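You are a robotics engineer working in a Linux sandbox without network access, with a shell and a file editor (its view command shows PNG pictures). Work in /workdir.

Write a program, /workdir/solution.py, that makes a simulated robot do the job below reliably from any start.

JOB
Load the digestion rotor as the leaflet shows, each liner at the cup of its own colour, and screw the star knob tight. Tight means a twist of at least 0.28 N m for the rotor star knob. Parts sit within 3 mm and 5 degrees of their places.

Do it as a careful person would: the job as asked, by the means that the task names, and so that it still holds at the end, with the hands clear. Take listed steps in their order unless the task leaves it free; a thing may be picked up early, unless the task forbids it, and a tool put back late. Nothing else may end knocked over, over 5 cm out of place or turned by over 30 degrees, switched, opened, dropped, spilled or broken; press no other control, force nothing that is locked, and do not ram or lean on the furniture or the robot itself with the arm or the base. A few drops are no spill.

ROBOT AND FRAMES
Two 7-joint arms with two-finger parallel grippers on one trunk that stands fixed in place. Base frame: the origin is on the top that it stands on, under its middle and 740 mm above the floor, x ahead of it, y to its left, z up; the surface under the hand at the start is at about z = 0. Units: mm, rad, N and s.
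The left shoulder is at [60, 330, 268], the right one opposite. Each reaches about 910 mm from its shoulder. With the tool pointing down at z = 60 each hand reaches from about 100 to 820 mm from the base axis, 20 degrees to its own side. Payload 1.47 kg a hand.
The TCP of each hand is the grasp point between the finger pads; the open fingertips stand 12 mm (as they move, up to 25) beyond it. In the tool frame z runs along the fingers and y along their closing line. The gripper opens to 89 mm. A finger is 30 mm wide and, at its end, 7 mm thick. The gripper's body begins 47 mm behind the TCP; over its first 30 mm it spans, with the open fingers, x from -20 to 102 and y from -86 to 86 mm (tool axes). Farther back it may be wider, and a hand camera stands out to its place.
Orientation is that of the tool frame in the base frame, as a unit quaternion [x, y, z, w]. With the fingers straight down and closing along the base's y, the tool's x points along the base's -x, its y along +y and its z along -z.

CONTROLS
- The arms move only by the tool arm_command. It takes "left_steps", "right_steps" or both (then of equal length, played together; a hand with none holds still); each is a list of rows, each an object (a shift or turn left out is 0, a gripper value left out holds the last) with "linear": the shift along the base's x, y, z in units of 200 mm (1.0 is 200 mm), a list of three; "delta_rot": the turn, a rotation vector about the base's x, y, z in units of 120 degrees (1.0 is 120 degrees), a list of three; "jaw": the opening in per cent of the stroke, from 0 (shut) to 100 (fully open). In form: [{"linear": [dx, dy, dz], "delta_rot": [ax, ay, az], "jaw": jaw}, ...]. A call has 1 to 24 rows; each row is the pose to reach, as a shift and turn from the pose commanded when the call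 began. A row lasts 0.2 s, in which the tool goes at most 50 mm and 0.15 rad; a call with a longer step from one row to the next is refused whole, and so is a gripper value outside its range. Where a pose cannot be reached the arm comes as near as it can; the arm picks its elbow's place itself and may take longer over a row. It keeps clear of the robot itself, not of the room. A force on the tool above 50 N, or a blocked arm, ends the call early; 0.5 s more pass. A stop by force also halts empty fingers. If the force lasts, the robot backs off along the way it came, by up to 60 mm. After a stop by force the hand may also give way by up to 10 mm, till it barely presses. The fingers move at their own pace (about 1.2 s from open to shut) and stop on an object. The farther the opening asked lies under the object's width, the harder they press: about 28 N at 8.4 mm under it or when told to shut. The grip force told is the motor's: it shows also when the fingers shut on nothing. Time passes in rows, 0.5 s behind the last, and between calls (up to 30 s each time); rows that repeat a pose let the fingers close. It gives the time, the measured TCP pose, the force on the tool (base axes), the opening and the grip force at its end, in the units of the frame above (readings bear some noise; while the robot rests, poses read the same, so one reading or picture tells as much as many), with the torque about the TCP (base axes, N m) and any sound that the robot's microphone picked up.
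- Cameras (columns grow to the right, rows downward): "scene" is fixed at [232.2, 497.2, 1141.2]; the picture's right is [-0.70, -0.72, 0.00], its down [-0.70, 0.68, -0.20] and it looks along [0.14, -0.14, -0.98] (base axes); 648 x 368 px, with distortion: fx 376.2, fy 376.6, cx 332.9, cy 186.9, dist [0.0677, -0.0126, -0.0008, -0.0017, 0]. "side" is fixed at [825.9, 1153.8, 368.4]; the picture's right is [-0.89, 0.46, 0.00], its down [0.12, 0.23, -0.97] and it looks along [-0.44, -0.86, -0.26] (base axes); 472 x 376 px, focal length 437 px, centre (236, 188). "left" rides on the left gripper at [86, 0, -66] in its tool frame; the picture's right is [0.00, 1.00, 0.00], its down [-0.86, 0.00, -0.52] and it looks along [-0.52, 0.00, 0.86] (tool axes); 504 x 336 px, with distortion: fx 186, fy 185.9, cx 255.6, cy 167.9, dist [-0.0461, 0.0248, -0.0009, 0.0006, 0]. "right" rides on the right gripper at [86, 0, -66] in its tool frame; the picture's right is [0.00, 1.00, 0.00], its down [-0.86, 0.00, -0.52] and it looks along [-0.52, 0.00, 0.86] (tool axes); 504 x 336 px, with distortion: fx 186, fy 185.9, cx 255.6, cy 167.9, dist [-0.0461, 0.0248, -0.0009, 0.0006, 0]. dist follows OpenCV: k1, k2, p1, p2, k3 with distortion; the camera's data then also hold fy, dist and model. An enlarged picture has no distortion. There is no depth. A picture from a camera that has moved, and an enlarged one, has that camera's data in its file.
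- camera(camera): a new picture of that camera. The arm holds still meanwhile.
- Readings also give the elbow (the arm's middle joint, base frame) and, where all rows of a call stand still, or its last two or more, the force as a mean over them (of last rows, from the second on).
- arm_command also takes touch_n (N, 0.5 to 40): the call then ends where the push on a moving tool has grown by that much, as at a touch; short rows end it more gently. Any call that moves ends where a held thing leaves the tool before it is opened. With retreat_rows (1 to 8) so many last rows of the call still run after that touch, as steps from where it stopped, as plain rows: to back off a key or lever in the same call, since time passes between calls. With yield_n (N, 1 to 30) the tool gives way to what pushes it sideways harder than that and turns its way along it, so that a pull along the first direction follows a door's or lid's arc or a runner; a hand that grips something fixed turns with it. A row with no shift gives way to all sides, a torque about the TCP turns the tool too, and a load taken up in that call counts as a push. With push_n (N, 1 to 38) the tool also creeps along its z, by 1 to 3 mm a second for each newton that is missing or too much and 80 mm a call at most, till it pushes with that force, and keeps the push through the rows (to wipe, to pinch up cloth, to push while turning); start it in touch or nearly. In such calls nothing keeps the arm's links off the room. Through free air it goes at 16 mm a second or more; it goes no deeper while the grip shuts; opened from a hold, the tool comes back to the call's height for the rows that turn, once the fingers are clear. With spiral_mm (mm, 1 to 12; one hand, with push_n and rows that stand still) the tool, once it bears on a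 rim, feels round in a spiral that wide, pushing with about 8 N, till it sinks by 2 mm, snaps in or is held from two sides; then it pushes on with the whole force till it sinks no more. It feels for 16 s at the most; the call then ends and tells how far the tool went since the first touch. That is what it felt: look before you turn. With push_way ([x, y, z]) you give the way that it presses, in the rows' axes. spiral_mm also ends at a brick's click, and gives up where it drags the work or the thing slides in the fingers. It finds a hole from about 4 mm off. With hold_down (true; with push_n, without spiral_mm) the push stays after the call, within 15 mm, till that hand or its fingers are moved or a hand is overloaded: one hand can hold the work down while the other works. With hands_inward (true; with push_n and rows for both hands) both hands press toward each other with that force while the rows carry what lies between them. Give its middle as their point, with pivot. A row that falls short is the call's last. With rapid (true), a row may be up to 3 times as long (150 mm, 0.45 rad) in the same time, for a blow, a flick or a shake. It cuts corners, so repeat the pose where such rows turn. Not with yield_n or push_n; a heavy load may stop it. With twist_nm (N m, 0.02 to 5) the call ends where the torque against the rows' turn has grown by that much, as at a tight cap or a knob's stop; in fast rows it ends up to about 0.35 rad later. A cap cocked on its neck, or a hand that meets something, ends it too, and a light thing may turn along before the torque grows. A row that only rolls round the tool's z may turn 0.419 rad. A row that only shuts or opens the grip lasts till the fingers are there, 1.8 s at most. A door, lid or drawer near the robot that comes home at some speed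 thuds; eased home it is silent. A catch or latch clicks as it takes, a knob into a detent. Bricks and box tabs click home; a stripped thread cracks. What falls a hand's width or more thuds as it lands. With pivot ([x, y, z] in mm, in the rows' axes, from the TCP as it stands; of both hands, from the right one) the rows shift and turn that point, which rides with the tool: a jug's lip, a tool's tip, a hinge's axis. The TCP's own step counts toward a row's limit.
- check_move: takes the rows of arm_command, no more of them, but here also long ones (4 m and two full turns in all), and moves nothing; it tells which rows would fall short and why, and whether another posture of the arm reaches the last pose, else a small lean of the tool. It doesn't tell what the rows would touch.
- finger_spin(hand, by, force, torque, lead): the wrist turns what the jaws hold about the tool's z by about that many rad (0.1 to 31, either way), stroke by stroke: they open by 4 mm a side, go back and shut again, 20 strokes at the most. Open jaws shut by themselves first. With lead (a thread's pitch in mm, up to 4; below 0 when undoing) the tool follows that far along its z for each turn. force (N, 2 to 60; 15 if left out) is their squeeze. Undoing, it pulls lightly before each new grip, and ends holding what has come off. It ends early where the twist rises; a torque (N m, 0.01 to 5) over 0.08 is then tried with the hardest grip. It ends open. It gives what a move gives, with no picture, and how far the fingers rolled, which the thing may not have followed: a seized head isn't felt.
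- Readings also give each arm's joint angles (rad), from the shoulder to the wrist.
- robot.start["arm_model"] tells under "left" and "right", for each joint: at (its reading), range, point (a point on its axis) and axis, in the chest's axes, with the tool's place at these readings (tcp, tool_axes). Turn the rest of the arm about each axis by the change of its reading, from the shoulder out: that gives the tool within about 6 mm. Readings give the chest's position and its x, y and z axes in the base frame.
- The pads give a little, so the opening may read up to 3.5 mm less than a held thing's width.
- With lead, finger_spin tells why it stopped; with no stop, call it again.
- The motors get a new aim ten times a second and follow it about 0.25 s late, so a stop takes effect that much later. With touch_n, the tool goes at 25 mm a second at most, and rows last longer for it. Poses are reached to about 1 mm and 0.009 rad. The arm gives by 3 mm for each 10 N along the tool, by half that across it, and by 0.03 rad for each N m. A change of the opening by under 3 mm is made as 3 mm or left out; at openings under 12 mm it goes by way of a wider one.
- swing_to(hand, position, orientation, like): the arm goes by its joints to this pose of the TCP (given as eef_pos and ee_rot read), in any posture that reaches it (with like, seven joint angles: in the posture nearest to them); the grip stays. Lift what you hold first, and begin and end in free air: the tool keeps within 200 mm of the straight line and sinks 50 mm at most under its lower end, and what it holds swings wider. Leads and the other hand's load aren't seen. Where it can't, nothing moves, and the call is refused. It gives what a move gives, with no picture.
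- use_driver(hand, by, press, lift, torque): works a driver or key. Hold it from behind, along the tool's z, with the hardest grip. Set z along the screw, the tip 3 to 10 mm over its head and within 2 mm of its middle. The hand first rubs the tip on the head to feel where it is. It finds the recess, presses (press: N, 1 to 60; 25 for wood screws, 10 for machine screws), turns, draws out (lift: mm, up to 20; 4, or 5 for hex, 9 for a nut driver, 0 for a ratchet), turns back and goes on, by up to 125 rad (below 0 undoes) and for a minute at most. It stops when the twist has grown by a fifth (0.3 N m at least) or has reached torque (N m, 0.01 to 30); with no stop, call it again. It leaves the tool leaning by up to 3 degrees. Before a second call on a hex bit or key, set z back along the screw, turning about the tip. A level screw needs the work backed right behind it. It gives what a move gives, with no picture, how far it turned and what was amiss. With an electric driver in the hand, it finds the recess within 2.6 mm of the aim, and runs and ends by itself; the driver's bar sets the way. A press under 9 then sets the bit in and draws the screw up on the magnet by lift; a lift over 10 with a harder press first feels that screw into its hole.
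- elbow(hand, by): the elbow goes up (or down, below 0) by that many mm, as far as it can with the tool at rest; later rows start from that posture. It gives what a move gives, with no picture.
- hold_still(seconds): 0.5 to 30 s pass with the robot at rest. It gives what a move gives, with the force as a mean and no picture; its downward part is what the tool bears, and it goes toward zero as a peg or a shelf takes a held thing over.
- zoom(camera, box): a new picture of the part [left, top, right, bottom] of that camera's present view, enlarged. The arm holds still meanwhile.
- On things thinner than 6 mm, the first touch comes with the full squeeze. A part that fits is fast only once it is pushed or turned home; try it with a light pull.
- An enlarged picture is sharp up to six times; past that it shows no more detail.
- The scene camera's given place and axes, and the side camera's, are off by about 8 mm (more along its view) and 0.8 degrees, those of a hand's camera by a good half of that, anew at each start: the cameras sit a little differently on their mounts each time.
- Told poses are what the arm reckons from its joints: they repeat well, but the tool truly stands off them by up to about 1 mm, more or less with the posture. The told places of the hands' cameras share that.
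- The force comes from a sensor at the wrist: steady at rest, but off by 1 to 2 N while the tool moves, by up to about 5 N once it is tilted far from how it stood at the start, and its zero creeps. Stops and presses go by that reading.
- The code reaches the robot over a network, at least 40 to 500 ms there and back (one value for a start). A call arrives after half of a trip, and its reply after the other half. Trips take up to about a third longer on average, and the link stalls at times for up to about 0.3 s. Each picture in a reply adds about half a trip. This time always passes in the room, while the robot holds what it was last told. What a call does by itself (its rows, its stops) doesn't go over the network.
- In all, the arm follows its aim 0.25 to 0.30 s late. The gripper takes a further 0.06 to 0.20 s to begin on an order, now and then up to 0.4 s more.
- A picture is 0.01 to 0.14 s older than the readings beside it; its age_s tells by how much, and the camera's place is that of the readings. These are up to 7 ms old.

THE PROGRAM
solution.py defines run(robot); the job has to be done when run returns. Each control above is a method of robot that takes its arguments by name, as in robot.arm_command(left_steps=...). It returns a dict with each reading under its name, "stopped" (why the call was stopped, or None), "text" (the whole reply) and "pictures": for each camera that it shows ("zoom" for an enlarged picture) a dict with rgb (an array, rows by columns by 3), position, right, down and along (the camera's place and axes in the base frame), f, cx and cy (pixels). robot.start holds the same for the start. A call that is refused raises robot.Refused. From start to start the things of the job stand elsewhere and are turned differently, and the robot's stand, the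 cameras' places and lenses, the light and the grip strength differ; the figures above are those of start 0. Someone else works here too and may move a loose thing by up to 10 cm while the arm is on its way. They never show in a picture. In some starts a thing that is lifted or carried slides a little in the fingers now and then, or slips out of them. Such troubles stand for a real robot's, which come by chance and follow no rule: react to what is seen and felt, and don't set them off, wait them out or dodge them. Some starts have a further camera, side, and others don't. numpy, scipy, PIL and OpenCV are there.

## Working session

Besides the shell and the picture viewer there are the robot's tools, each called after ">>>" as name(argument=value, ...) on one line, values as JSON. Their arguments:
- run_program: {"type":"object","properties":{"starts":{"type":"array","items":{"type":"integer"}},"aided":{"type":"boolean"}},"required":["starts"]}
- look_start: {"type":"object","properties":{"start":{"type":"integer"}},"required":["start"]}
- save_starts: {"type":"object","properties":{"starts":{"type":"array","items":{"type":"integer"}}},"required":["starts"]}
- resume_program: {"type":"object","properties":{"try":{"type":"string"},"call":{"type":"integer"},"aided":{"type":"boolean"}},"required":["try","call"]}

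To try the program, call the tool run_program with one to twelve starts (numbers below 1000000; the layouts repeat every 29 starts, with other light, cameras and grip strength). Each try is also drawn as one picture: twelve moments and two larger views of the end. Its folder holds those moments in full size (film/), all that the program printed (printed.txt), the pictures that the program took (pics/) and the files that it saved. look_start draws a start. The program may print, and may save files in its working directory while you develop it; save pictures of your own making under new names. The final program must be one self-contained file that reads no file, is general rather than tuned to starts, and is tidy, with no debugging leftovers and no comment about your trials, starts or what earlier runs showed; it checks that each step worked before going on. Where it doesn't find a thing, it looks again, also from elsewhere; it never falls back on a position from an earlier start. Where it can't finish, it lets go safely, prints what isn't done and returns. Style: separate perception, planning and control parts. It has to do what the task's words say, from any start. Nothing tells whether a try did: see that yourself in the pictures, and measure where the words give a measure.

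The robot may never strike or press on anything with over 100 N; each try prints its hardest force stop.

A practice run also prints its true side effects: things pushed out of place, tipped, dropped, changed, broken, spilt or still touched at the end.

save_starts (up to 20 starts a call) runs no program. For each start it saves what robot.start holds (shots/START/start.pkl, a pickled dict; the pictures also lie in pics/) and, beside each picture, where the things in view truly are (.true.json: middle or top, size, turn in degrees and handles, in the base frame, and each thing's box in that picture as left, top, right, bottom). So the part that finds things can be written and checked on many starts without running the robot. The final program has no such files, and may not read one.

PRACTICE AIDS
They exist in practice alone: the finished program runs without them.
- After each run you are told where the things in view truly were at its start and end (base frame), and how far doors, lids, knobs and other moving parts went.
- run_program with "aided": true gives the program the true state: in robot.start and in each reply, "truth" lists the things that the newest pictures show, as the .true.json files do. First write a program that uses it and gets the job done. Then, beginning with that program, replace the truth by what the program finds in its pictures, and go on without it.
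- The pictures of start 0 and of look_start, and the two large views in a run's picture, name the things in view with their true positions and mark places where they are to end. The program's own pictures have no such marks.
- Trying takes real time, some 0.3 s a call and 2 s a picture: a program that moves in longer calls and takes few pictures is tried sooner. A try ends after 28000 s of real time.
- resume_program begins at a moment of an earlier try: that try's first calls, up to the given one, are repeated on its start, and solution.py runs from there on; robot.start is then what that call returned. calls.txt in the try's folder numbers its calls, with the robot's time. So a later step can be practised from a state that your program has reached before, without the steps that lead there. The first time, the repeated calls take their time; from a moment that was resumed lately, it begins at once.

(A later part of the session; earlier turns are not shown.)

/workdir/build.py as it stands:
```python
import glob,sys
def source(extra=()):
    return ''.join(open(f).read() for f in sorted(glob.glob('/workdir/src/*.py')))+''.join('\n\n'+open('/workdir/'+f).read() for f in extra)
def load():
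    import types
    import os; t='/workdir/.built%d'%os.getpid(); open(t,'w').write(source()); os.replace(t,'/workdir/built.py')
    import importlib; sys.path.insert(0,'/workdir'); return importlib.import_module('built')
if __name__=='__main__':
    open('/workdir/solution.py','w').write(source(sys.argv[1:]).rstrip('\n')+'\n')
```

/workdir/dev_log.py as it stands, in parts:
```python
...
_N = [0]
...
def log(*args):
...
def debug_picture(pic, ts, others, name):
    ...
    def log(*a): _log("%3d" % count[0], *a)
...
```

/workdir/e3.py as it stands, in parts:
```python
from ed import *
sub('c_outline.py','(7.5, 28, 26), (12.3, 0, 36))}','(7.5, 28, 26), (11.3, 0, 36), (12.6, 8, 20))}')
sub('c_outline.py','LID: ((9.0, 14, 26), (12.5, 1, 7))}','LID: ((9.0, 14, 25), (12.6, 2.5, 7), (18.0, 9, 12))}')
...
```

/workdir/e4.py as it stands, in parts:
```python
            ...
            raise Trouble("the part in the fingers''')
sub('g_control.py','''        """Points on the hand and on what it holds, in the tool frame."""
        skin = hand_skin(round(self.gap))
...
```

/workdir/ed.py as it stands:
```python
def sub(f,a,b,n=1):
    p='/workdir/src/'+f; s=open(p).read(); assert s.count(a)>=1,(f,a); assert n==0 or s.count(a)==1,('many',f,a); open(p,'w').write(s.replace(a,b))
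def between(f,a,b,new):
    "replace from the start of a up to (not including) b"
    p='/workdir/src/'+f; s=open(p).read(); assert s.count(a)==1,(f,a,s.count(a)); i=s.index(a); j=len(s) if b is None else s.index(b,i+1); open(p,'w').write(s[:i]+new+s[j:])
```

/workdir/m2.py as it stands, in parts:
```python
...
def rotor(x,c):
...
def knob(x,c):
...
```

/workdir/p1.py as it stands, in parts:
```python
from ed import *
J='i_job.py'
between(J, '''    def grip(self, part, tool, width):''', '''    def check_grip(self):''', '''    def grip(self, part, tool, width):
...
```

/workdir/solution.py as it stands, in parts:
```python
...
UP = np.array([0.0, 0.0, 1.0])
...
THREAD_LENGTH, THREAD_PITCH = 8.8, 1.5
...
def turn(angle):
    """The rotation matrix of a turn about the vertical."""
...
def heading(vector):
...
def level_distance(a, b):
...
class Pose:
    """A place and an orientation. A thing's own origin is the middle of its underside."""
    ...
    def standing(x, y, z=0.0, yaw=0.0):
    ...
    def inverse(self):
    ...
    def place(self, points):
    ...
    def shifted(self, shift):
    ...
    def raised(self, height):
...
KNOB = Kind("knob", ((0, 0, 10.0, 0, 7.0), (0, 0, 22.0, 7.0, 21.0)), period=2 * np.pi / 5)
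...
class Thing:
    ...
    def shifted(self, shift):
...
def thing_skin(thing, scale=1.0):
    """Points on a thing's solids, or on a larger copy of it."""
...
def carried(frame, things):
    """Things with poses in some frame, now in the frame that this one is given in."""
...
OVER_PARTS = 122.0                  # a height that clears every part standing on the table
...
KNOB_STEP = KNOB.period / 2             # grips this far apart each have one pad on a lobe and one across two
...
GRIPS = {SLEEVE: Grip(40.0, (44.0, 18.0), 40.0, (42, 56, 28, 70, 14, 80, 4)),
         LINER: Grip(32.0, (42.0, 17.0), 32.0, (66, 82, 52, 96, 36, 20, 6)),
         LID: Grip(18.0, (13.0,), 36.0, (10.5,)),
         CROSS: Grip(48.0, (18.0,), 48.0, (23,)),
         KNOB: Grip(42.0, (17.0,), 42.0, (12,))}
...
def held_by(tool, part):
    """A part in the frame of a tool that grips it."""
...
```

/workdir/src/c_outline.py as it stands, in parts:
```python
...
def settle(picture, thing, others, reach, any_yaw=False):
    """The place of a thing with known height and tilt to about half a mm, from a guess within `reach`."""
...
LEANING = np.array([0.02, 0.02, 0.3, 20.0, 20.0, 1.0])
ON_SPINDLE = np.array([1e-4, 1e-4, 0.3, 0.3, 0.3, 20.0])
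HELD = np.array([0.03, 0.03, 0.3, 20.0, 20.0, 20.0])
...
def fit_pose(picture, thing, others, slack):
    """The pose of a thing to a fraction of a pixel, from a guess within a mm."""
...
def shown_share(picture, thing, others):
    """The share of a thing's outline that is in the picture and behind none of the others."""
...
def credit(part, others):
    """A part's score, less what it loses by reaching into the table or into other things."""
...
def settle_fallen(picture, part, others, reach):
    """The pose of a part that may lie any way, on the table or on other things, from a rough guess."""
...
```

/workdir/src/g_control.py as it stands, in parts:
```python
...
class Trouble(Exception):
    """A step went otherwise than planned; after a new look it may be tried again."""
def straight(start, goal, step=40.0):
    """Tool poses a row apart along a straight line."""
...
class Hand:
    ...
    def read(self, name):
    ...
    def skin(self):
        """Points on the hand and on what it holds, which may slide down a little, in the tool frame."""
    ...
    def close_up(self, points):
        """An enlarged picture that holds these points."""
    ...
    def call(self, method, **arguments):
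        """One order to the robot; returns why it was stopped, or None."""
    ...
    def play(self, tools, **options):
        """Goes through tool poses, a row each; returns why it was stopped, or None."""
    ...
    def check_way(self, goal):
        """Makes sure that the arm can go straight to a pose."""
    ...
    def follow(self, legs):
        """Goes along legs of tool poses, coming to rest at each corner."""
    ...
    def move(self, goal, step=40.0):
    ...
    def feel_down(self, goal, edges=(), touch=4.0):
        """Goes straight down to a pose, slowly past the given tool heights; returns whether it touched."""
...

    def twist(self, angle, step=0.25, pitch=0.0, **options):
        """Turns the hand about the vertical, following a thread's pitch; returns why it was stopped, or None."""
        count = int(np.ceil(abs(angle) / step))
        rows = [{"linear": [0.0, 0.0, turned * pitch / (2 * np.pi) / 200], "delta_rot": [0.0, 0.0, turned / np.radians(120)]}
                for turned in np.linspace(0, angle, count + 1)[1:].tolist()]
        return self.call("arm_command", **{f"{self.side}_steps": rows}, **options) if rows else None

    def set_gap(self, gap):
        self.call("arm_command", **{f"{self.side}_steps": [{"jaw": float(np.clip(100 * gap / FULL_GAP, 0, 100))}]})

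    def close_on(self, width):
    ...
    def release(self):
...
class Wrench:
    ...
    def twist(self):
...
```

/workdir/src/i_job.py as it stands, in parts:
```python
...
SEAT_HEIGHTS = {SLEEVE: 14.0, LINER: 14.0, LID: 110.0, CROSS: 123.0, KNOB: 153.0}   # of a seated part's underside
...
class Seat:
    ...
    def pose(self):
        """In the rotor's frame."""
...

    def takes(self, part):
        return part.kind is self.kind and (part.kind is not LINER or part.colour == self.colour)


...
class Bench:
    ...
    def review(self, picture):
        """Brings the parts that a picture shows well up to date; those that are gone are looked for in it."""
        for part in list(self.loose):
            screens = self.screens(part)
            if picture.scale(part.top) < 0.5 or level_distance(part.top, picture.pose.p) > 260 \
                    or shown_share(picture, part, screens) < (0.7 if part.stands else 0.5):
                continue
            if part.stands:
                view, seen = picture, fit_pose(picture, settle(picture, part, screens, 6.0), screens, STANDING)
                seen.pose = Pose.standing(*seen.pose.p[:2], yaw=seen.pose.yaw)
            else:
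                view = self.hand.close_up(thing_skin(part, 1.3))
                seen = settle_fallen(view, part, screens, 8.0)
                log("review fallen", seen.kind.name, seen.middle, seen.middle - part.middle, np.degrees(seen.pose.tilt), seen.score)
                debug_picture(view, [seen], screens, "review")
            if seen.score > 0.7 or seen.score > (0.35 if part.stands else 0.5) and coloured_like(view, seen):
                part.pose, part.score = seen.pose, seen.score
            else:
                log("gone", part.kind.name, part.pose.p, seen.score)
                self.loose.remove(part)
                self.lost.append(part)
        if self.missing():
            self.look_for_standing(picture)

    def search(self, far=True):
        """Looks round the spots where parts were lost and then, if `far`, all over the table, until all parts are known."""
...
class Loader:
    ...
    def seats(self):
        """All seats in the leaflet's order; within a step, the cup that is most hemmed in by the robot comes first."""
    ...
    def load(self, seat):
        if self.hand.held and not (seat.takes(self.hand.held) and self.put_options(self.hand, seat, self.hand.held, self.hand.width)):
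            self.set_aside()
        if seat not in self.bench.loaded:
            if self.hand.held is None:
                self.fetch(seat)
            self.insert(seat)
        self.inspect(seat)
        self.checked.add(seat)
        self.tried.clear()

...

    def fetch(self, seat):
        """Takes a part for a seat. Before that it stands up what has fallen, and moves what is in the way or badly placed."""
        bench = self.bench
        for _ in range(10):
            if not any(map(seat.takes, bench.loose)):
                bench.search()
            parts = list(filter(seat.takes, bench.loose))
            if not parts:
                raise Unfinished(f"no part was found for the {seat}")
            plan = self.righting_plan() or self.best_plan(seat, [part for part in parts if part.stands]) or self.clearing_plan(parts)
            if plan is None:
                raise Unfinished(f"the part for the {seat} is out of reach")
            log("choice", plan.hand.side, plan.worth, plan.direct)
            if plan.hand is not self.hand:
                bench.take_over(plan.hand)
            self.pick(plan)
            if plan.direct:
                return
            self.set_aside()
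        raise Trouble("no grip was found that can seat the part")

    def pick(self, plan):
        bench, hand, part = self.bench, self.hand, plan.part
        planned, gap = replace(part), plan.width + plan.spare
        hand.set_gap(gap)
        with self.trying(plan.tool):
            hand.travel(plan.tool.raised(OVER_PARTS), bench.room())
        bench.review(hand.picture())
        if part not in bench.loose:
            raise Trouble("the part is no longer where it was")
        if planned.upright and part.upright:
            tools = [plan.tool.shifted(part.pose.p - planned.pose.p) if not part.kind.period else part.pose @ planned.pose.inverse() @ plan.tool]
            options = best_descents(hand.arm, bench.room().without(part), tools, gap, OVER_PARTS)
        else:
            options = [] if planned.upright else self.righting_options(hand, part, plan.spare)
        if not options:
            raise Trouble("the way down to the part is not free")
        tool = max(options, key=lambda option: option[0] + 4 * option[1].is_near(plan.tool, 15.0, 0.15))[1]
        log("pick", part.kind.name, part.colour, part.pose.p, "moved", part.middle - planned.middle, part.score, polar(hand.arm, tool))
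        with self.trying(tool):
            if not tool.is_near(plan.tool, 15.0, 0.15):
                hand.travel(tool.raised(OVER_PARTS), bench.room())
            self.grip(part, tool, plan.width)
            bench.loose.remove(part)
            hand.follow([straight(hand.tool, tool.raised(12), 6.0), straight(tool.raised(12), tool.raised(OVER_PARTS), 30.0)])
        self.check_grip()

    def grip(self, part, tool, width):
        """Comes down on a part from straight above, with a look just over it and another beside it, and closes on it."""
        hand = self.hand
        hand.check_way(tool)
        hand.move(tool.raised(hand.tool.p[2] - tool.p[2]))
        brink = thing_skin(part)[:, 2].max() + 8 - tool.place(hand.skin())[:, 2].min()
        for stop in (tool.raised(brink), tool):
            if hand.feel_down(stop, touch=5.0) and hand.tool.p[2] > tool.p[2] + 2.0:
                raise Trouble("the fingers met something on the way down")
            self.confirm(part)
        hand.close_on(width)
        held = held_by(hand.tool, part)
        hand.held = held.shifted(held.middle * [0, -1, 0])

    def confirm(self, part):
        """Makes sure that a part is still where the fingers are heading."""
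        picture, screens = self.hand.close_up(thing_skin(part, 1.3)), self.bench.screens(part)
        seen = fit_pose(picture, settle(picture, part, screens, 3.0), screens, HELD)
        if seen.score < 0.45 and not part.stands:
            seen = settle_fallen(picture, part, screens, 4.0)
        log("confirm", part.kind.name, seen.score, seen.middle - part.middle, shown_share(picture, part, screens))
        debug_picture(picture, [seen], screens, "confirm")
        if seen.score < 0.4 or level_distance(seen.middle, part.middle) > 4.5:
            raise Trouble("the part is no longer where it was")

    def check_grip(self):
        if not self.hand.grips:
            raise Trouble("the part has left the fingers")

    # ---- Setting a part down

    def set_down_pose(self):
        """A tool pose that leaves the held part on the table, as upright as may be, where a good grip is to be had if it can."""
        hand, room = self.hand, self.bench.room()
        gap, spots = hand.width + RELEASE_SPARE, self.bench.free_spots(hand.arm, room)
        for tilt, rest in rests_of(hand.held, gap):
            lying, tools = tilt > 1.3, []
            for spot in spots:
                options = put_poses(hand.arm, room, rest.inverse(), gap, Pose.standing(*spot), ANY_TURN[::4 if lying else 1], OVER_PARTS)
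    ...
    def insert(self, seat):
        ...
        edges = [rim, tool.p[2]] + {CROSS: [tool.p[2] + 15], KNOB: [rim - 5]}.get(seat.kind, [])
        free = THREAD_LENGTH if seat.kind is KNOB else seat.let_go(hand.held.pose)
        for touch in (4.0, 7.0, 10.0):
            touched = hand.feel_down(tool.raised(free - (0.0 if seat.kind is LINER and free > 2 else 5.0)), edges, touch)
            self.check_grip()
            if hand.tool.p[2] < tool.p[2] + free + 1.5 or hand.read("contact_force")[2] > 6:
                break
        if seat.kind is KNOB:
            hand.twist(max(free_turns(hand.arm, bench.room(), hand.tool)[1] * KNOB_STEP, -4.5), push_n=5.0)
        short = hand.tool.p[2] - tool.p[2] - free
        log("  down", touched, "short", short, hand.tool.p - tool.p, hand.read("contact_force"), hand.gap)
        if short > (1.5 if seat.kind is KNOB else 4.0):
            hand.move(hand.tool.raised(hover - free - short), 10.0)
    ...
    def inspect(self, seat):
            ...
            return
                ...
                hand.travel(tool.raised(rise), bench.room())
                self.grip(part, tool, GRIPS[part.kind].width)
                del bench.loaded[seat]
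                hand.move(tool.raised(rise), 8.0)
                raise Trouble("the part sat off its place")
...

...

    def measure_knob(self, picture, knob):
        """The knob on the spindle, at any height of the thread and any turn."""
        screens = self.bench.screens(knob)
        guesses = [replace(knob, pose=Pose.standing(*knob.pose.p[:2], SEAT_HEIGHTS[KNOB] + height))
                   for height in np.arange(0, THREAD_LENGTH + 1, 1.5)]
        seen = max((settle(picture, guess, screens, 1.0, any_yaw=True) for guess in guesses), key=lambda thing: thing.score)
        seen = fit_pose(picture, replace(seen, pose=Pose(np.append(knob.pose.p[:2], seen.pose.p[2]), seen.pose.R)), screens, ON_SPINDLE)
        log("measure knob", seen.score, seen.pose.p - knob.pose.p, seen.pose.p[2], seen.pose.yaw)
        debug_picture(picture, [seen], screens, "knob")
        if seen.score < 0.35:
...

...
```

View /workdir/view/a.png

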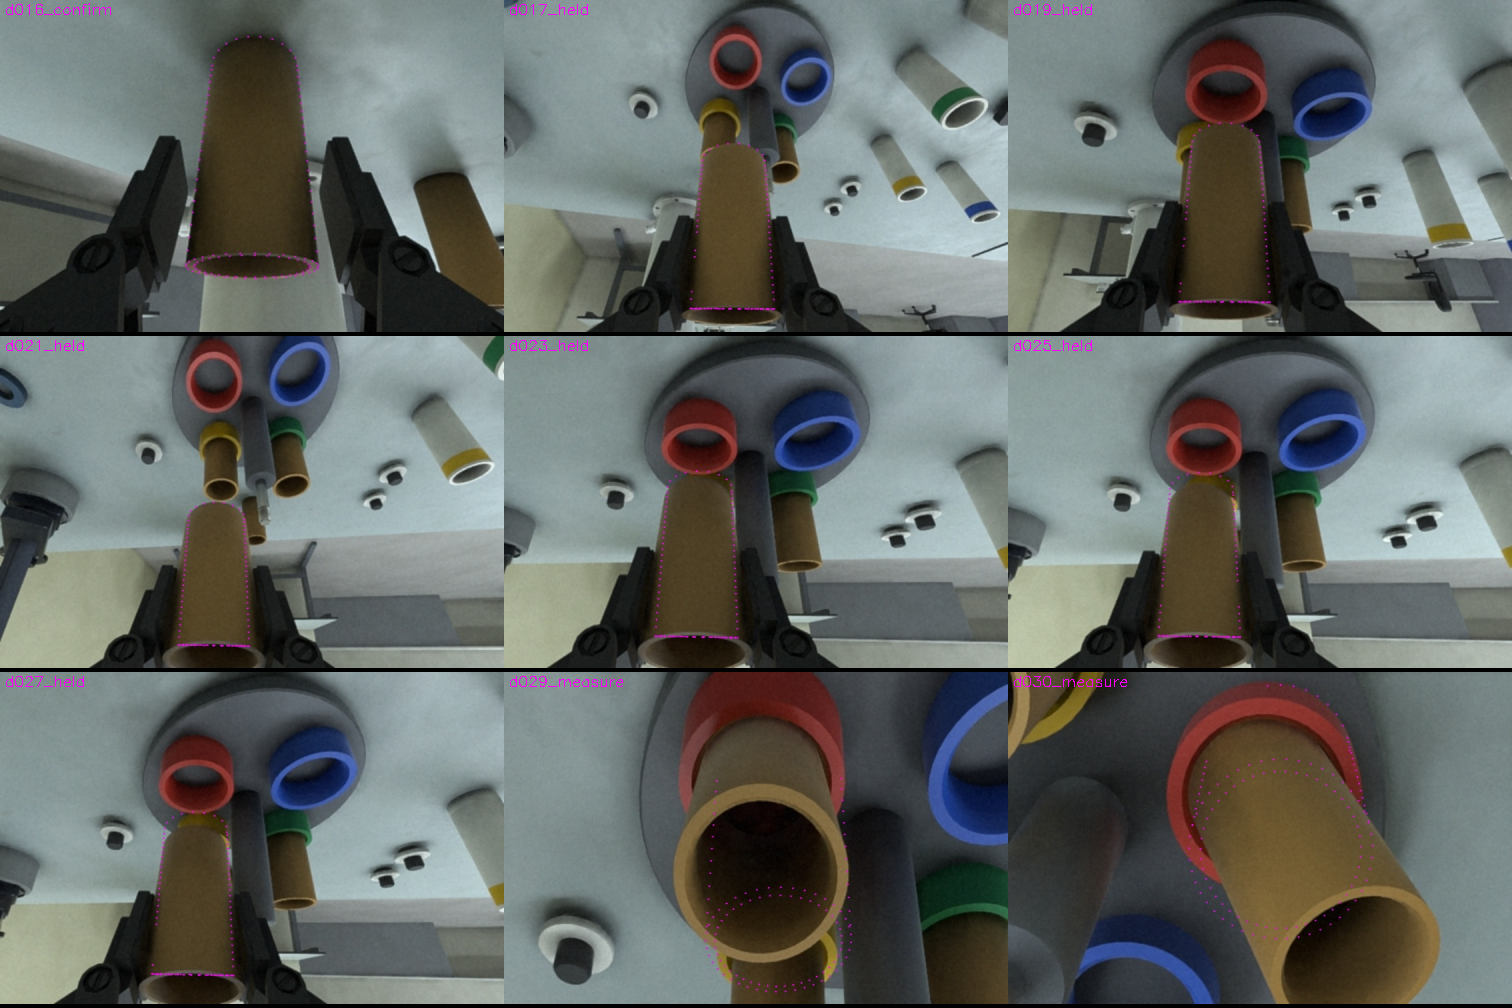

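```bash
cd /workdir && sed -n 150,400p runs/024_start21/log.txt | grep -v -E "fallen\?|pic " | awk '!($2=="found" && $(NF-3)<0.55)' | cut -c1-170 | head -50; cat src/b_perception.py | sed -n 1,110p
```

```text
147 found sleeve [ 343.18 -103.81   55.75] 18.14 0.56 None True True
149 found sleeve [ 340.5  -108.71   67.04] 21.37 0.76 None True True
149 choice right 16.65 False
153 review fallen sleeve [ 330.41 -116.12   46.39] [-10.09  -7.41 -20.64] 21.27 0.42
153 gone sleeve [ 328.22 -117.84   27.92] 0.42
153 PRINT sleeve at the red cup: the part is no longer where it was
165 found sleeve [ 340.48 -109.     67.07] 21.36 0.76 None True True
165 choice right 16.65 False
169 review fallen sleeve [ 331.92 -114.1    46.16] [ -8.56  -5.1  -20.91] 18.30 0.48
169 gone sleeve [ 328.21 -118.12   27.95] 0.48
169 PRINT sleeve at the red cup: the part is no longer where it was
179 found sleeve [ 340.71 -108.17   66.02] 20.82 0.82 None True True
179 choice right 16.63 False
183 review fallen sleeve [ 324.8  -128.75   40.29] [-15.92 -20.58 -25.73] 32.53 0.37
183 gone sleeve [ 328.6  -116.9    26.76] 0.37
183 PRINT sleeve at the red cup: the part is no longer where it was
194 found sleeve [ 340.51 -109.07   67.1 ] 21.33 0.74 None True True
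194 choice right 16.65 False
198 review fallen sleeve [ 330.86 -117.57   46.43] [ -9.65  -8.5  -20.68] 21.84 0.40
198 gone sleeve [ 328.24 -118.17   27.98] 0.40
198 PRINT sleeve at the red cup: the part is no longer where it was
210 found sleeve [ 340.47 -108.85   67.21] 21.37 0.77 None True True
210 choice right 16.65 False
214 review fallen sleeve [ 326.98 -115.74   46.52] [-13.5   -6.89 -20.69] 25.35 0.38
214 gone sleeve [ 328.2  -117.99   28.1 ] 0.38
214 PRINT sleeve at the red cup: the part is no longer where it was
225 found sleeve [ 340.27 -108.92   66.9 ] 21.35 0.76 None True True
225 choice right 16.65 False
229 review fallen sleeve [ 331.82 -116.48   53.21] [ -8.45  -7.56 -13.69] 22.75 0.57
229 pick sleeve None [ 319.06 -126.53   14.48] moved [ -8.45  -7.56 -13.69] 0.57 [  0.67 358.03  92.53   0.     0.     0.26  -0.  ]
233 confirm sleeve 0.41 [-5.51 -4.11  1.12] 0.83
233 PRINT sleeve at the red cup: the part is no longer where it was
237 review fallen sleeve [ 334.37 -115.78   52.58] [ 2.55  0.7  -0.63] 19.86 0.34
237 gone sleeve [ 319.06 -126.53   14.48] 0.34
245 found sleeve [ 346.62 -108.74   55.39] 18.68 0.59 None True True
246 found sleeve [ 336.14 -109.26   73.41] 23.89 0.74 None True True
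246 choice right 14.76 False
251 review fallen sleeve [ 330.78 -121.76   53.94] [ -5.36 -12.5  -19.47] 27.14 0.53
251 pick sleeve None [ 317.49 -135.56   16.56] moved [ -5.36 -12.5  -19.47] 0.53 [  0.66 349.44  79.89   0.14   0.     0.26  -0.  ]
256 confirm sleeve 0.55 [-7.22 -5.26  5.55] 0.83
256 PRINT sleeve at the red cup: the part is no longer where it was
260 review fallen sleeve [ 327.99 -122.67   57.43] [-2.79 -0.91  3.49] 30.12 0.47
260 gone sleeve [ 317.49 -135.56   16.56] 0.47
271 found sleeve [ 339.86 -108.37   67.23] 21.15 0.78 None True True
271 choice right 13.94 False
276 review fallen sleeve [ 330.52 -120.02   55.65] [ -9.35 -11.65 -11.59] 24.00 0.51
276 pick sleeve None [ 317.25 -130.78   17.28] moved [ -9.35 -11.65 -11.59] 0.51 [  0.66 360.14  95.77   0.02  -0.     0.79   0.  ]
280 confirm sleeve 0.83 [10.59 11.79 11.44] 0.82
280 PRINT sleeve at the red cup: the part is no longer where it was
280 PRINT Stopped because 10 tries at one step failed. Not done: sleeve at the red cup, sleeve at the blue cup, liner at the yellow cup, liner at the green cup, liner at 

# ======================================================================================
# Perception
# ======================================================================================

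class Picture:
    """A picture with its camera. `mount` is that camera's correction (turn, shift), shared by its pictures."""

    def __init__(self, shot, mount=None):
        self.rgb = shot["rgb"]
        self.size = np.array(self.rgb.shape[1::-1])
        self.mount = np.zeros(6) if mount is None else mount
        u, _, v = np.linalg.svd(np.column_stack([shot["right"], shot["down"], shot["along"]]))
        self.told = Pose(np.asarray(shot["position"], float), u @ v)
        self.focal = np.array([shot["f"], shot.get("fy", shot["f"])])
        self.centre = np.array([shot["cx"], shot["cy"]]) - 0.5
        self.dist = shot.get("dist")
        self._maps = {}

    @property
    def pose(self):
        return self.told @ Pose(self.mount[3:], spin(self.mount[:3]))

    def project(self, points):
        """Pixel places of points; what lies behind or far beside the camera lands outside the picture."""
        pose = self.pose
        local = (points - pose.p) @ pose.R
        ray = local[..., :2] / np.maximum(local[..., 2:], 1e-3)
        if self.dist is not None:
            k1, k2, p1, p2, k3 = self.dist
            x, y = ray[..., 0], ray[..., 1]
            r2 = np.minimum(x * x + y * y, 3.0)
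            gain = 1 + r2 * (k1 + r2 * (k2 + r2 * k3))
            ray = np.stack([x * gain + 2 * p1 * x * y + p2 * (r2 + 2 * x * x),
                            y * gain + 2 * p2 * x * y + p1 * (r2 + 2 * y * y)], axis=-1)
        return np.clip(ray * self.focal + self.centre, -3e4, 3e4)

    def inside(self, pixels, border=1.0):
        return np.all((pixels >= border) & (pixels <= self.size - 1 - border), axis=-1)

    def scale(self, point):
        """Pixels per mm at a point."""
        pose = self.pose
        return self.focal[0] / max((point - pose.p) @ pose.R[:, 2], 1.0)

    def smooth(self, sigma):
        """The picture, blurred by about sigma pixels, on a logarithmic scale."""
        key = "smooth", round(np.log2(max(sigma, 0.7)) * 2)
        if key not in self._maps:
            blurred = cv2.GaussianBlur(self.rgb.astype(np.float32), (0, 0), 2 ** (key[1] / 2))
            self._maps[key] = np.log(blurred + 20)
        return self._maps[key]

    def edge_directions(self, sigma):
        """Per pixel, cosine and sine of twice the edge normal's angle, fading where there is only grain."""
        key = "edges", round(np.log2(max(sigma, 0.7)) * 2)
        if key not in self._maps:
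            image = self.smooth(sigma)
            gx, gy = cv2.Scharr(image, -1, 1, 0) / 32, cv2.Scharr(image, -1, 0, 1) / 32
            xx, yy, xy = (gx * gx).sum(2), (gy * gy).sum(2), (gx * gy).sum(2)
            grain = max(6 * np.quantile((xx + yy)[::4, ::4], 0.35), (0.02 / 2 ** (key[1] / 2)) ** 2)
            self._maps[key] = np.dstack([xx - yy, 2 * xy]) / (xx + yy + grain)[..., None]
        return self._maps[key]

    def colour(self, points):
        """The median colour at these points, or None if most of them are out of view."""
        pixels = self.project(points)
        seen = self.inside(pixels)
        return np.median(sample(self.rgb, pixels[seen]), axis=0) if seen.mean() >= 0.5 else None


def sample(image, pixels):
    """Interpolated values of an image at pixel places of any shape; 0 outside."""
    flat = pixels.reshape(-1, 2).astype(np.float32)
    padded = np.concatenate([flat, np.zeros((-len(flat) % 512, 2), np.float32)]).reshape(-1, 512, 2)
    values = cv2.remap(image, padded, None, cv2.INTER_LINEAR)
    return values.reshape(-1, *image.shape[2:])[:len(flat)].reshape(pixels.shape[:-1] + image.shape[2:])


def hue_and_saturation(rgb):
    hsv = cv2.cvtColor(np.asarray(rgb, np.float32).reshape(1, -1, 3) / 255, cv2.COLOR_RGB2HSV)
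    hsv = hsv.reshape(np.shape(rgb))
    return hsv[..., 0], hsv[..., 1]


def hue_gaps(hue):
    """How far a hue lies from each of the four marking colours, in degrees."""
    return np.abs(wrap(np.asarray(hue)[..., None] - np.array(list(HUES.values())), 360.0))


# ---- The leaflet and the rotor, from afar ---------------------------------------------

LEAFLET_STEP = 12.0
LEAFLET_PRINT = (  # the dark patches of its face: across, up, half width, half height, darkness
    (-150, 172, 43, 24, 1.0), (-150, 205, 8, 25, 0.7), (-52, 170, 42, 22, 0.4), (-52, 205, 33, 26, 0.8),
    (50, 170, 40, 22, 0.4), (50, 205, 30, 26, 0.35), (152, 170, 37, 22, 0.4), (152, 205, 28, 26, 0.25),
    (-152, 42, 37, 30, 0.4), (-152, 88, 30, 14, 0.9), (-52, 22, 52, 16, 0.45), (-52, 76, 19, 15, 1.2),
    (52, 48, 46, 28, 1.0), (52, 85, 36, 34, 1.0), (152, 68, 45, 45, 1.1), (-70, 288, 135, 11, 0.5),
    (-17, 128, 12, 10, 1.0))


def leaflet_pattern():
    """Sample places across and up the leaflet's face, and how light it is at each."""
    across = np.arange(-LEAFLET_WIDTH / 2, LEAFLET_WIDTH / 2 - 1, LEAFLET_STEP) + LEAFLET_STEP / 2
    up = np.arange(0, LEAFLET_LENGTH - 1, LEAFLET_STEP) + LEAFLET_STEP / 2
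    light = np.zeros((len(up), len(across)))
    for u, v, half_u, half_v, darkness in LEAFLET_PRINT:
        reach = np.hypot((across[None] - u) / (half_u + 3), (up[:, None] - v) / (half_v + 3))
        light = np.minimum(light, -darkness * np.clip((1.15 - reach) / 0.4, 0, 1))
    return across, up, light
```

```bash
cd /workdir && cat > p2.py <<'EOF'
from ed import *
J='i_job.py'; C='c_outline.py'; G='g_control.py'
# twist about an axis
between(G, '''    def twist(self, angle''', '''    def set_gap(self''', '''    def twist(self, angle, step=0.25, pitch=0.0, axis=None, **options):
        """Turns the hand about an upright axis, following a thread's pitch; returns why it was stopped, or None."""
        arm = np.zeros(3) if axis is None else self.tool.p - axis
        rows = [{"linear": ((turn(turned) @ arm - arm + turned * pitch / (2 * np.pi) * UP) / 200).tolist(),
                 "delta_rot": [0.0, 0.0, turned / np.radians(120)]}
                for turned in np.linspace(0, angle, int(np.ceil(abs(angle) / step)) + 1)[1:].tolist()]
        return self.call("arm_command", **{f"{self.side}_steps": rows}, **options) if rows else None

''')
sub(J, '''* KNOB_STEP, -4.5), push_n=5.0)''', '''* KNOB_STEP, -4.5), axis=place.p, push_n=5.0)''')
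between(J, '''    def measure_knob(self''', '''        log("measure knob"''', '''    def measure_knob(self, picture, knob):
        """The knob on the spindle, at any height of the thread and any turn."""
        screens = self.bench.screens(knob)
        guesses = [replace(knob, pose=Pose.standing(*knob.pose.p[:2], SEAT_HEIGHTS[KNOB] + height))
                   for height in np.arange(0, THREAD_LENGTH + 1, 1.5)]
        seen = max((settle(picture, guess, screens, 4.5, any_yaw=True) for guess in guesses), key=lambda thing: thing.score)
        seen = fit_pose(picture, seen, screens, UPRIGHT)
        log("knob off axis", seen.pose.p - self.bench.rotor.pose.p)
''')
sub(C, '''ON_SPINDLE = np.array([1e-4, 1e-4, 0.3, 0.3, 0.3, 20.0])''', '''UPRIGHT = np.array([1e-4, 1e-4, 0.3, 20.0, 20.0, 20.0])''')
# a local fit first for parts that were seen before
open('src/'+C,'a').write('''

def find_again(picture, part, others, reach):
    """A part that doesn't stand on the table: as it was last seen if that still fits well, or else nearby."""
    same = fit_pose(picture, settle(picture, part, others, 3.0), others, HELD)
    same = replace(same, score=credit(same, others))
    return same if same.score > 0.65 else max(same, settle_fallen(picture, part, others, reach), key=lambda found: found.score)
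''')
sub(J, '''                seen = settle_fallen(view, part, screens, 8.0)''', '''                seen = find_again(view, part, screens, 8.0)''')
between(J, '''    def grip(self, part, tool, width):''', '''    def check_grip(self):''', '''    def grip(self, part, tool, width):
        """Comes down on a part from straight above, with a look just over it and another beside it, and closes on it."""
        hand = self.hand
        hand.check_way(tool)
        hand.move(tool.raised(hand.tool.p[2] - tool.p[2]))
        brink = thing_skin(part)[:, 2].max() + 8 - tool.place(hand.skin())[:, 2].min()
        for stop in (tool.raised(brink), tool):
            if hand.feel_down(stop, touch=5.0) and hand.tool.p[2] > tool.p[2] + 2.0:
                raise Trouble("the fingers met something on the way down")
            seen = self.confirm(part)
        hand.close_on(width)
        held = held_by(hand.tool, seen)
        hand.held = held.shifted(held.middle * [0, -1, 0])

    def confirm(self, part):
        """The part from close by, if it is still where the fingers are heading."""
        picture, screens = self.hand.close_up(thing_skin(part, 1.3)), self.bench.screens(part)
        if part.upright:
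            seen = fit_pose(picture, settle(picture, part, screens, 3.0), screens, UPRIGHT)
        else:
            seen = find_again(picture, part, screens, 4.0)
        log("confirm", part.kind.name, seen.score, seen.middle - part.middle, shown_share(picture, part, screens))
        debug_picture(picture, [seen], screens, "confirm")
        if seen.score < 0.4 or level_distance(seen.middle, part.middle) > 4.5:
            raise Trouble("the part is no longer where it was")
        return seen

    def lift(self, height):
        """Takes a gripped part up, but leaves one that doesn't come freely."""
        hand = self.hand
        tool = hand.tool
        if hand.play(straight(tool, tool.raised(12), 4.0), touch_n=10.0) and hand.grips:
            hand.play([tool, tool])
            hand.release()
            raise Trouble("the part does not come free")
        hand.move(tool.raised(height), 30.0)

''')
sub(J, '''            self.grip(part, tool, plan.width)
            bench.loose.remove(part)
            hand.follow([straight(hand.tool, tool.raised(12), 6.0), straight(tool.raised(12), tool.raised(OVER_PARTS), 30.0)])
''', '''            self.grip(part, tool, plan.width)
            self.unstick()
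            bench.loose.remove(part)
            hand.move(tool.raised(OVER_PARTS), 30.0)
''')
between(J, '''    def lift(self, height):''', '''    def check_grip(self):''', '''    def unstick(self):
        """Lifts a gripped part a little, and leaves it if it doesn't come freely."""
        hand = self.hand
        tool = hand.tool
        if hand.play(straight(tool, tool.raised(12), 4.0), touch_n=10.0) and hand.grips:
            hand.play([tool, tool])
            hand.release()
            raise Trouble("the part does not come free")

''')
sub(J, '''                self.grip(part, tool, GRIPS[part.kind].width)
                del bench.loaded[seat]''', '''                self.grip(part, tool, GRIPS[part.kind].width)
                self.unstick()
                del bench.loaded[seat]''')
# a part found in a seat counts as loaded
sub(J, '''        if seat not in self.bench.loaded:
            if self.hand.held is None:
                self.fetch(seat)
            self.insert(seat)
''', '''        if self.hand.held is None:
            self.fetch(seat)
        if seat not in self.bench.loaded:
            self.insert(seat)
''')
sub(J, '''                bench.search()
            parts = list(filter(seat.takes, bench.loose))
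''', '''                bench.search()
            self.count_in_seated()
            if seat in bench.loaded:
                return
            parts = list(filter(seat.takes, bench.loose))
''')
sub(J, '''            if not any(map(seat.takes, bench.loose)):
''', '''            if seat not in bench.loaded and not any(map(seat.takes, bench.loose)):
''')
sub(J, '''    def fetch(self, seat):
        """Takes a part for a seat. Before''', '''    def count_in_seated(self):
        """Counts as loaded what was taken for loose, but is on its seat."""
        bench = self.bench
        for seat, part in itertools.product(self.seats(), list(bench.loose)):
            rider = carried(bench.rotor.pose.inverse(), [part])[0]
            if seat not in bench.loaded and seat.takes(part) and seat.bears(rider):
                bench.loose.remove(part)
                bench.loaded[seat] = rider

    def fetch(self, seat):
        """Takes a part for an empty seat. Before''')
sub(J, '''    def takes(self, part):''', '''    def bears(self, part):
        """Whether a part, with its pose in the rotor's frame, is on this seat, well or not."""
        return part.pose.tilt < 0.1 and level_distance(part.pose.p, self.pose.p) < 5 and -5 < part.pose.p[2] - self.pose.p[2] < 13

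    def takes(self, part):''')
EOF
python3 p2.py && cat >> dev_log.py <<'EOF'
_find_held = find_held
def find_held(picture, part, tool, others):
    import pickle
    seen = _find_held(picture, part, tool, others)
    P = lambda pose: (pose.p, pose.R)
    pickle.dump(dict(pic={k: v for k, v in picture.__dict__.items() if k not in ("_maps", "told")}, told=P(picture.told), kind=part.kind.name, guess=P(part.pose), seen=P(seen.pose),
                     tool=P(tool), gap=2 * (others[0].kind.solids[1][1] - 6)), open("h%03d.pkl" % (_N[0] + 1), "wb"))
    return seen
EOF
python3 build.py dev_log.py && python3 -c "import ast;ast.parse(open('solution.py').read())"
```

```text
(no output)
```

>>> run_program(starts=[21,14,17,5])

```text
start 21: the program ran to its end; ended at 810 s after 542 calls; force stops 0; side effects: none; picture: runs/025_start21/film.png
truly, at the start (base frame, mm): digestion rotor middle [330.0, -172.0, 84.0], turned -137.0 degrees; pressure sleeve middle [268.0, -365.0, 42.0], turned 110.0 degrees; red banded liner middle [557.0, -205.0, 52.0], turned 84.0 degrees; liner lid middle [294.0, 73.0, 14.0], turned 134.0 degrees; pressure sleeve middle [480.0, -125.0, 42.0], turned -70.0 degrees; yellow banded liner middle [455.0, -346.0, 52.0], turned -6.0 degrees; liner lid middle [197.0, -105.0, 14.0], turned -37.0 degrees; pressure sleeve middle [48.0, -183.0, 42.0], turned -171.0 degrees; green banded liner middle [496.0, -234.0, 52.0], turned -159.0 degrees; liner lid middle [393.0, -423.0, 14.0], turned 82.0 degrees; pressure sleeve middle [196.0, -313.0, 42.0], turned -135.0 degrees; blue banded liner middle [546.0, -466.0, 52.0], turned 145.0 degrees; liner lid middle [349.0, -475.0, 14.0], turned 99.0 degrees; rotor clamping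 cross middle [170.0, 108.0, 15.0], turned 49.0 degrees; rotor star knob middle [609.0, -366.0, 11.0], turned -107.0 degrees; leaflet middle [591.0, -32.0, 133.0], turned -45.0 degrees
truly, at the end (base frame, mm): digestion rotor middle [330.0, -172.0, 84.0], turned -137.0 degrees; pressure sleeve middle [329.0, -227.0, 56.0], turned 39.0 degrees; red banded liner middle [332.0, -115.0, 66.0], turned 124.0 degrees; liner lid middle [274.0, -169.0, 124.0], turned -167.0 degrees; pressure sleeve middle [274.0, -170.0, 56.0], turned 89.0 degrees; yellow banded liner middle [274.0, -169.0, 66.0], turned 144.0 degrees; liner lid middle [386.0, -173.0, 124.0], turned -59.0 degrees; pressure sleeve middle [332.0, -116.0, 56.0], turned -169.0 degrees; green banded liner middle [329.0, -228.0, 66.0], turned 127.0 degrees; liner lid middle [332.0, -115.0, 124.0], turned 140.0 degrees; pressure sleeve middle [386.0, -173.0, 56.0], turned -128.0 degrees; blue banded liner middle [387.0, -173.0, 66.0], turned -180.0 degrees; liner lid middle [329.0, -228.0, 124.0], turned 97.0 degrees; rotor clamping cross middle [331.0, -171.0, 138.0], turned 43.0 degrees; rotor star knob middle [330.0, -172.0, 164.0], turned -57.0 degrees; leaflet middle [591.0, -32.0, 133.0], turned -45.0 degrees
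sleeve at the red cup: the part stopped 8 mm short of its seat
sleeve at the red cup: the part stopped 17 mm short of its seat
sleeve at the red cup: the part in the fingers could not be made out
sleeve at the red cup: the part is not in its seat
The rotor is loaded and the knob tightened to 0.45 N m.
real 560 s, cpu 53 s, calls 542

start 14: the program ran to its end; ended at 897 s after 581 calls; force stops 0; side effects: none; picture: runs/025_start14/film.png
truly, at the start (base frame, mm): digestion rotor middle [355.0, -229.0, 84.0], turned -51.0 degrees; pressure sleeve middle [59.0, -202.0, 42.0], turned 25.0 degrees; red banded liner middle [707.0, -241.0, 52.0], turned -88.0 degrees; liner lid middle [433.0, -92.0, 14.0], turned -166.0 degrees; pressure sleeve middle [281.0, -65.0, 42.0], turned 150.0 degrees; yellow banded liner middle [470.0, -328.0, 52.0], turned -174.0 degrees; liner lid middle [246.0, -374.0, 14.0], turned -35.0 degrees; pressure sleeve middle [234.0, -141.0, 42.0], turned 5.0 degrees; green banded liner middle [540.0, -242.0, 52.0], turned -41.0 degrees; liner lid middle [632.0, -292.0, 14.0], turned -59.0 degrees; pressure sleeve middle [177.0, -38.0, 42.0], turned -112.0 degrees; blue banded liner middle [554.0, -372.0, 52.0], turned -147.0 degrees; liner lid middle [402.0, -405.0, 14.0], turned 143.0 degrees; rotor clamping cross middle [162.0, 133.0, 15.0], turned 85.0 degrees; rotor star knob middle [698.0, -458.0, 11.0], turned -10.0 degrees; leaflet middle [564.0, 0.0, 133.0], turned -44.0 degrees
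truly, at the end (base frame, mm): digestion rotor middle [355.0, -229.0, 84.0], turned -51.0 degrees; pressure sleeve middle [411.0, -235.0, 56.0], turned 14.0 degrees; red banded liner middle [299.0, -223.0, 66.0], turned 8.0 degrees; liner lid middle [299.0, -223.0, 124.0], turned -81.0 degrees; pressure sleeve middle [349.0, -284.0, 56.0], turned 42.0 degrees; yellow banded liner middle [349.0, -284.0, 66.0], turned 119.0 degrees; liner lid middle [411.0, -235.0, 124.0], turned -1.0 degrees; pressure sleeve middle [299.0, -223.0, 56.0], turned 99.0 degrees; green banded liner middle [410.0, -235.0, 66.0], turned -35.0 degrees; liner lid middle [350.0, -284.0, 124.0], turned -94.0 degrees; pressure sleeve middle [362.0, -173.0, 56.0], turned -138.0 degrees; blue banded liner middle [362.0, -173.0, 66.0], turned -94.0 degrees; liner lid middle [362.0, -173.0, 124.0], turned -173.0 degrees; rotor clamping cross middle [356.0, -229.0, 138.0], turned 39.0 degrees; rotor star knob middle [355.0, -229.0, 164.0], turned 35.0 degrees; leaflet middle [564.0, 0.0, 133.0], turned -44.0 degrees
sleeve at the green cup: the part stopped 6 mm short of its seat
sleeve at the green cup: the part stopped 17 mm short of its seat
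sleeve at the green cup: the part is not in its seat
sleeve at the green cup: the part is no longer where it was
lid at the red cup: a move was stopped: stopped in row 4 (right hand): the held thing left the tool; the commanded pose is now the measured one
The rotor is loaded and the knob tightened to 0.43 N m.
real 620 s, cpu 77 s, calls 581

start 17: the program ran to its end; ended at 888 s after 494 calls; force stops 0; side effects: none; picture: runs/025_start17/film.png
truly, at the start (base frame, mm): digestion rotor middle [339.0, 222.0, 84.0], turned 47.0 degrees; pressure sleeve middle [479.0, 278.0, 42.0], turned -89.0 degrees; red banded liner middle [196.0, -38.0, 52.0], turned -152.0 degrees; liner lid middle [476.0, 488.0, 14.0], turned -13.0 degrees; pressure sleeve middle [559.0, 305.0, 42.0], turned -72.0 degrees; yellow banded liner middle [254.0, 29.0, 52.0], turned -20.0 degrees; liner lid middle [582.0, 504.0, 14.0], turned -139.0 degrees; pressure sleeve middle [475.0, 161.0, 42.0], turned 101.0 degrees; green banded liner middle [320.0, 0.0, 52.0], turned -5.0 degrees; liner lid middle [417.0, 87.0, 14.0], turned -85.0 degrees; pressure sleeve middle [533.0, 203.0, 42.0], turned -146.0 degrees; blue banded liner middle [302.0, 64.0, 52.0], turned 34.0 degrees; liner lid middle [266.0, -119.0, 14.0], turned -134.0 degrees; rotor clamping cross middle [711.0, 440.0, 15.0], turned 4.0 degrees; rotor star knob middle [125.0, -3.0, 11.0], turned -91.0 degrees; leaflet middle [523.0, -25.0, 133.0], turned -135.0 degrees
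truly, at the end (base frame, mm): digestion rotor middle [338.0, 222.0, 84.0], turned 46.0 degrees; pressure sleeve middle [339.0, 167.0, 56.0], turned -169.0 degrees; red banded liner middle [339.0, 167.0, 66.0], turned -131.0 degrees; liner lid middle [337.0, 279.0, 124.0], turned -13.0 degrees; pressure sleeve middle [283.0, 221.0, 56.0], turned 140.0 degrees; yellow banded liner middle [395.0, 224.0, 66.0], turned 21.0 degrees; liner lid middle [340.0, 167.0, 124.0], turned 151.0 degrees; pressure sleeve middle [395.0, 223.0, 56.0], turned 112.0 degrees; green banded liner middle [337.0, 279.0, 66.0], turned 102.0 degrees; liner lid middle [283.0, 221.0, 124.0], turned 155.0 degrees; pressure sleeve middle [337.0, 278.0, 56.0], turned -66.0 degrees; blue banded liner middle [283.0, 221.0, 66.0], turned 6.0 degrees; liner lid middle [395.0, 224.0, 124.0], turned 17.0 degrees; rotor clamping cross middle [339.0, 222.0, 138.0], turned -44.0 degrees; rotor star knob middle [338.0, 222.0, 164.0], turned -16.0 degrees; leaflet middle [523.0, -25.0, 133.0], turned -135.0 degrees
lid at the red cup: the part is no longer where it was
lid at the red cup: the part did not meet its seat
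The rotor is loaded and the knob tightened to 0.43 N m.
real 590 s, cpu 37 s, calls 494

start 5: the program ran to its end; ended at 790 s after 484 calls; force stops 0; side effects: none; picture: runs/025_start5/film.png
truly, at the start (base frame, mm): digestion rotor middle [273.0, 273.0, 84.0], turned -37.0 degrees; pressure sleeve middle [444.0, 191.0, 42.0], turned -41.0 degrees; red banded liner middle [299.0, -135.0, 52.0], turned 17.0 degrees; liner lid middle [495.0, 394.0, 14.0], turned 142.0 degrees; pressure sleeve middle [394.0, 420.0, 42.0], turned -157.0 degrees; yellow banded liner middle [230.0, 16.0, 52.0], turned -136.0 degrees; liner lid middle [414.0, 100.0, 14.0], turned 135.0 degrees; pressure sleeve middle [476.0, 303.0, 42.0], turned -126.0 degrees; green banded liner middle [341.0, 24.0, 52.0], turned 2.0 degrees; liner lid middle [366.0, 147.0, 14.0], turned -35.0 degrees; pressure sleeve middle [736.0, 240.0, 42.0], turned 134.0 degrees; blue banded liner middle [182.0, -25.0, 52.0], turned 49.0 degrees; liner lid middle [117.0, 193.0, 14.0], turned -104.0 degrees; rotor clamping cross middle [760.0, 418.0, 15.0], turned 116.0 degrees; rotor star knob middle [162.0, -134.0, 11.0], turned 6.0 degrees; leaflet middle [547.0, 14.0, 133.0], turned -137.0 degrees
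truly, at the end (base frame, mm): digestion rotor middle [273.0, 273.0, 84.0], turned -37.0 degrees; pressure sleeve middle [217.0, 265.0, 56.0], turned -143.0 degrees; red banded liner middle [217.0, 265.0, 66.0], turned 7.0 degrees; liner lid middle [280.0, 217.0, 124.0], turned 100.0 degrees; pressure sleeve middle [328.0, 280.0, 56.0], turned -168.0 degrees; yellow banded liner middle [279.0, 217.0, 66.0], turned -131.0 degrees; liner lid middle [266.0, 329.0, 124.0], turned 172.0 degrees; pressure sleeve middle [279.0, 217.0, 56.0], turned 150.0 degrees; green banded liner middle [329.0, 280.0, 66.0], turned 32.0 degrees; liner lid middle [217.0, 265.0, 124.0], turned -117.0 degrees; pressure sleeve middle [266.0, 328.0, 56.0], turned 90.0 degrees; blue banded liner middle [266.0, 328.0, 66.0], turned -143.0 degrees; liner lid middle [329.0, 280.0, 124.0], turned -36.0 degrees; rotor clamping cross middle [273.0, 273.0, 138.0], turned -128.0 degrees; rotor star knob middle [273.0, 273.0, 164.0], turned 128.0 degrees; leaflet middle [547.0, 14.0, 133.0], turned -137.0 degrees
liner at the green cup: the part sat off its place
The rotor is loaded and the knob tightened to 0.44 N m.
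real 554 s, cpu 44 s, calls 484
```

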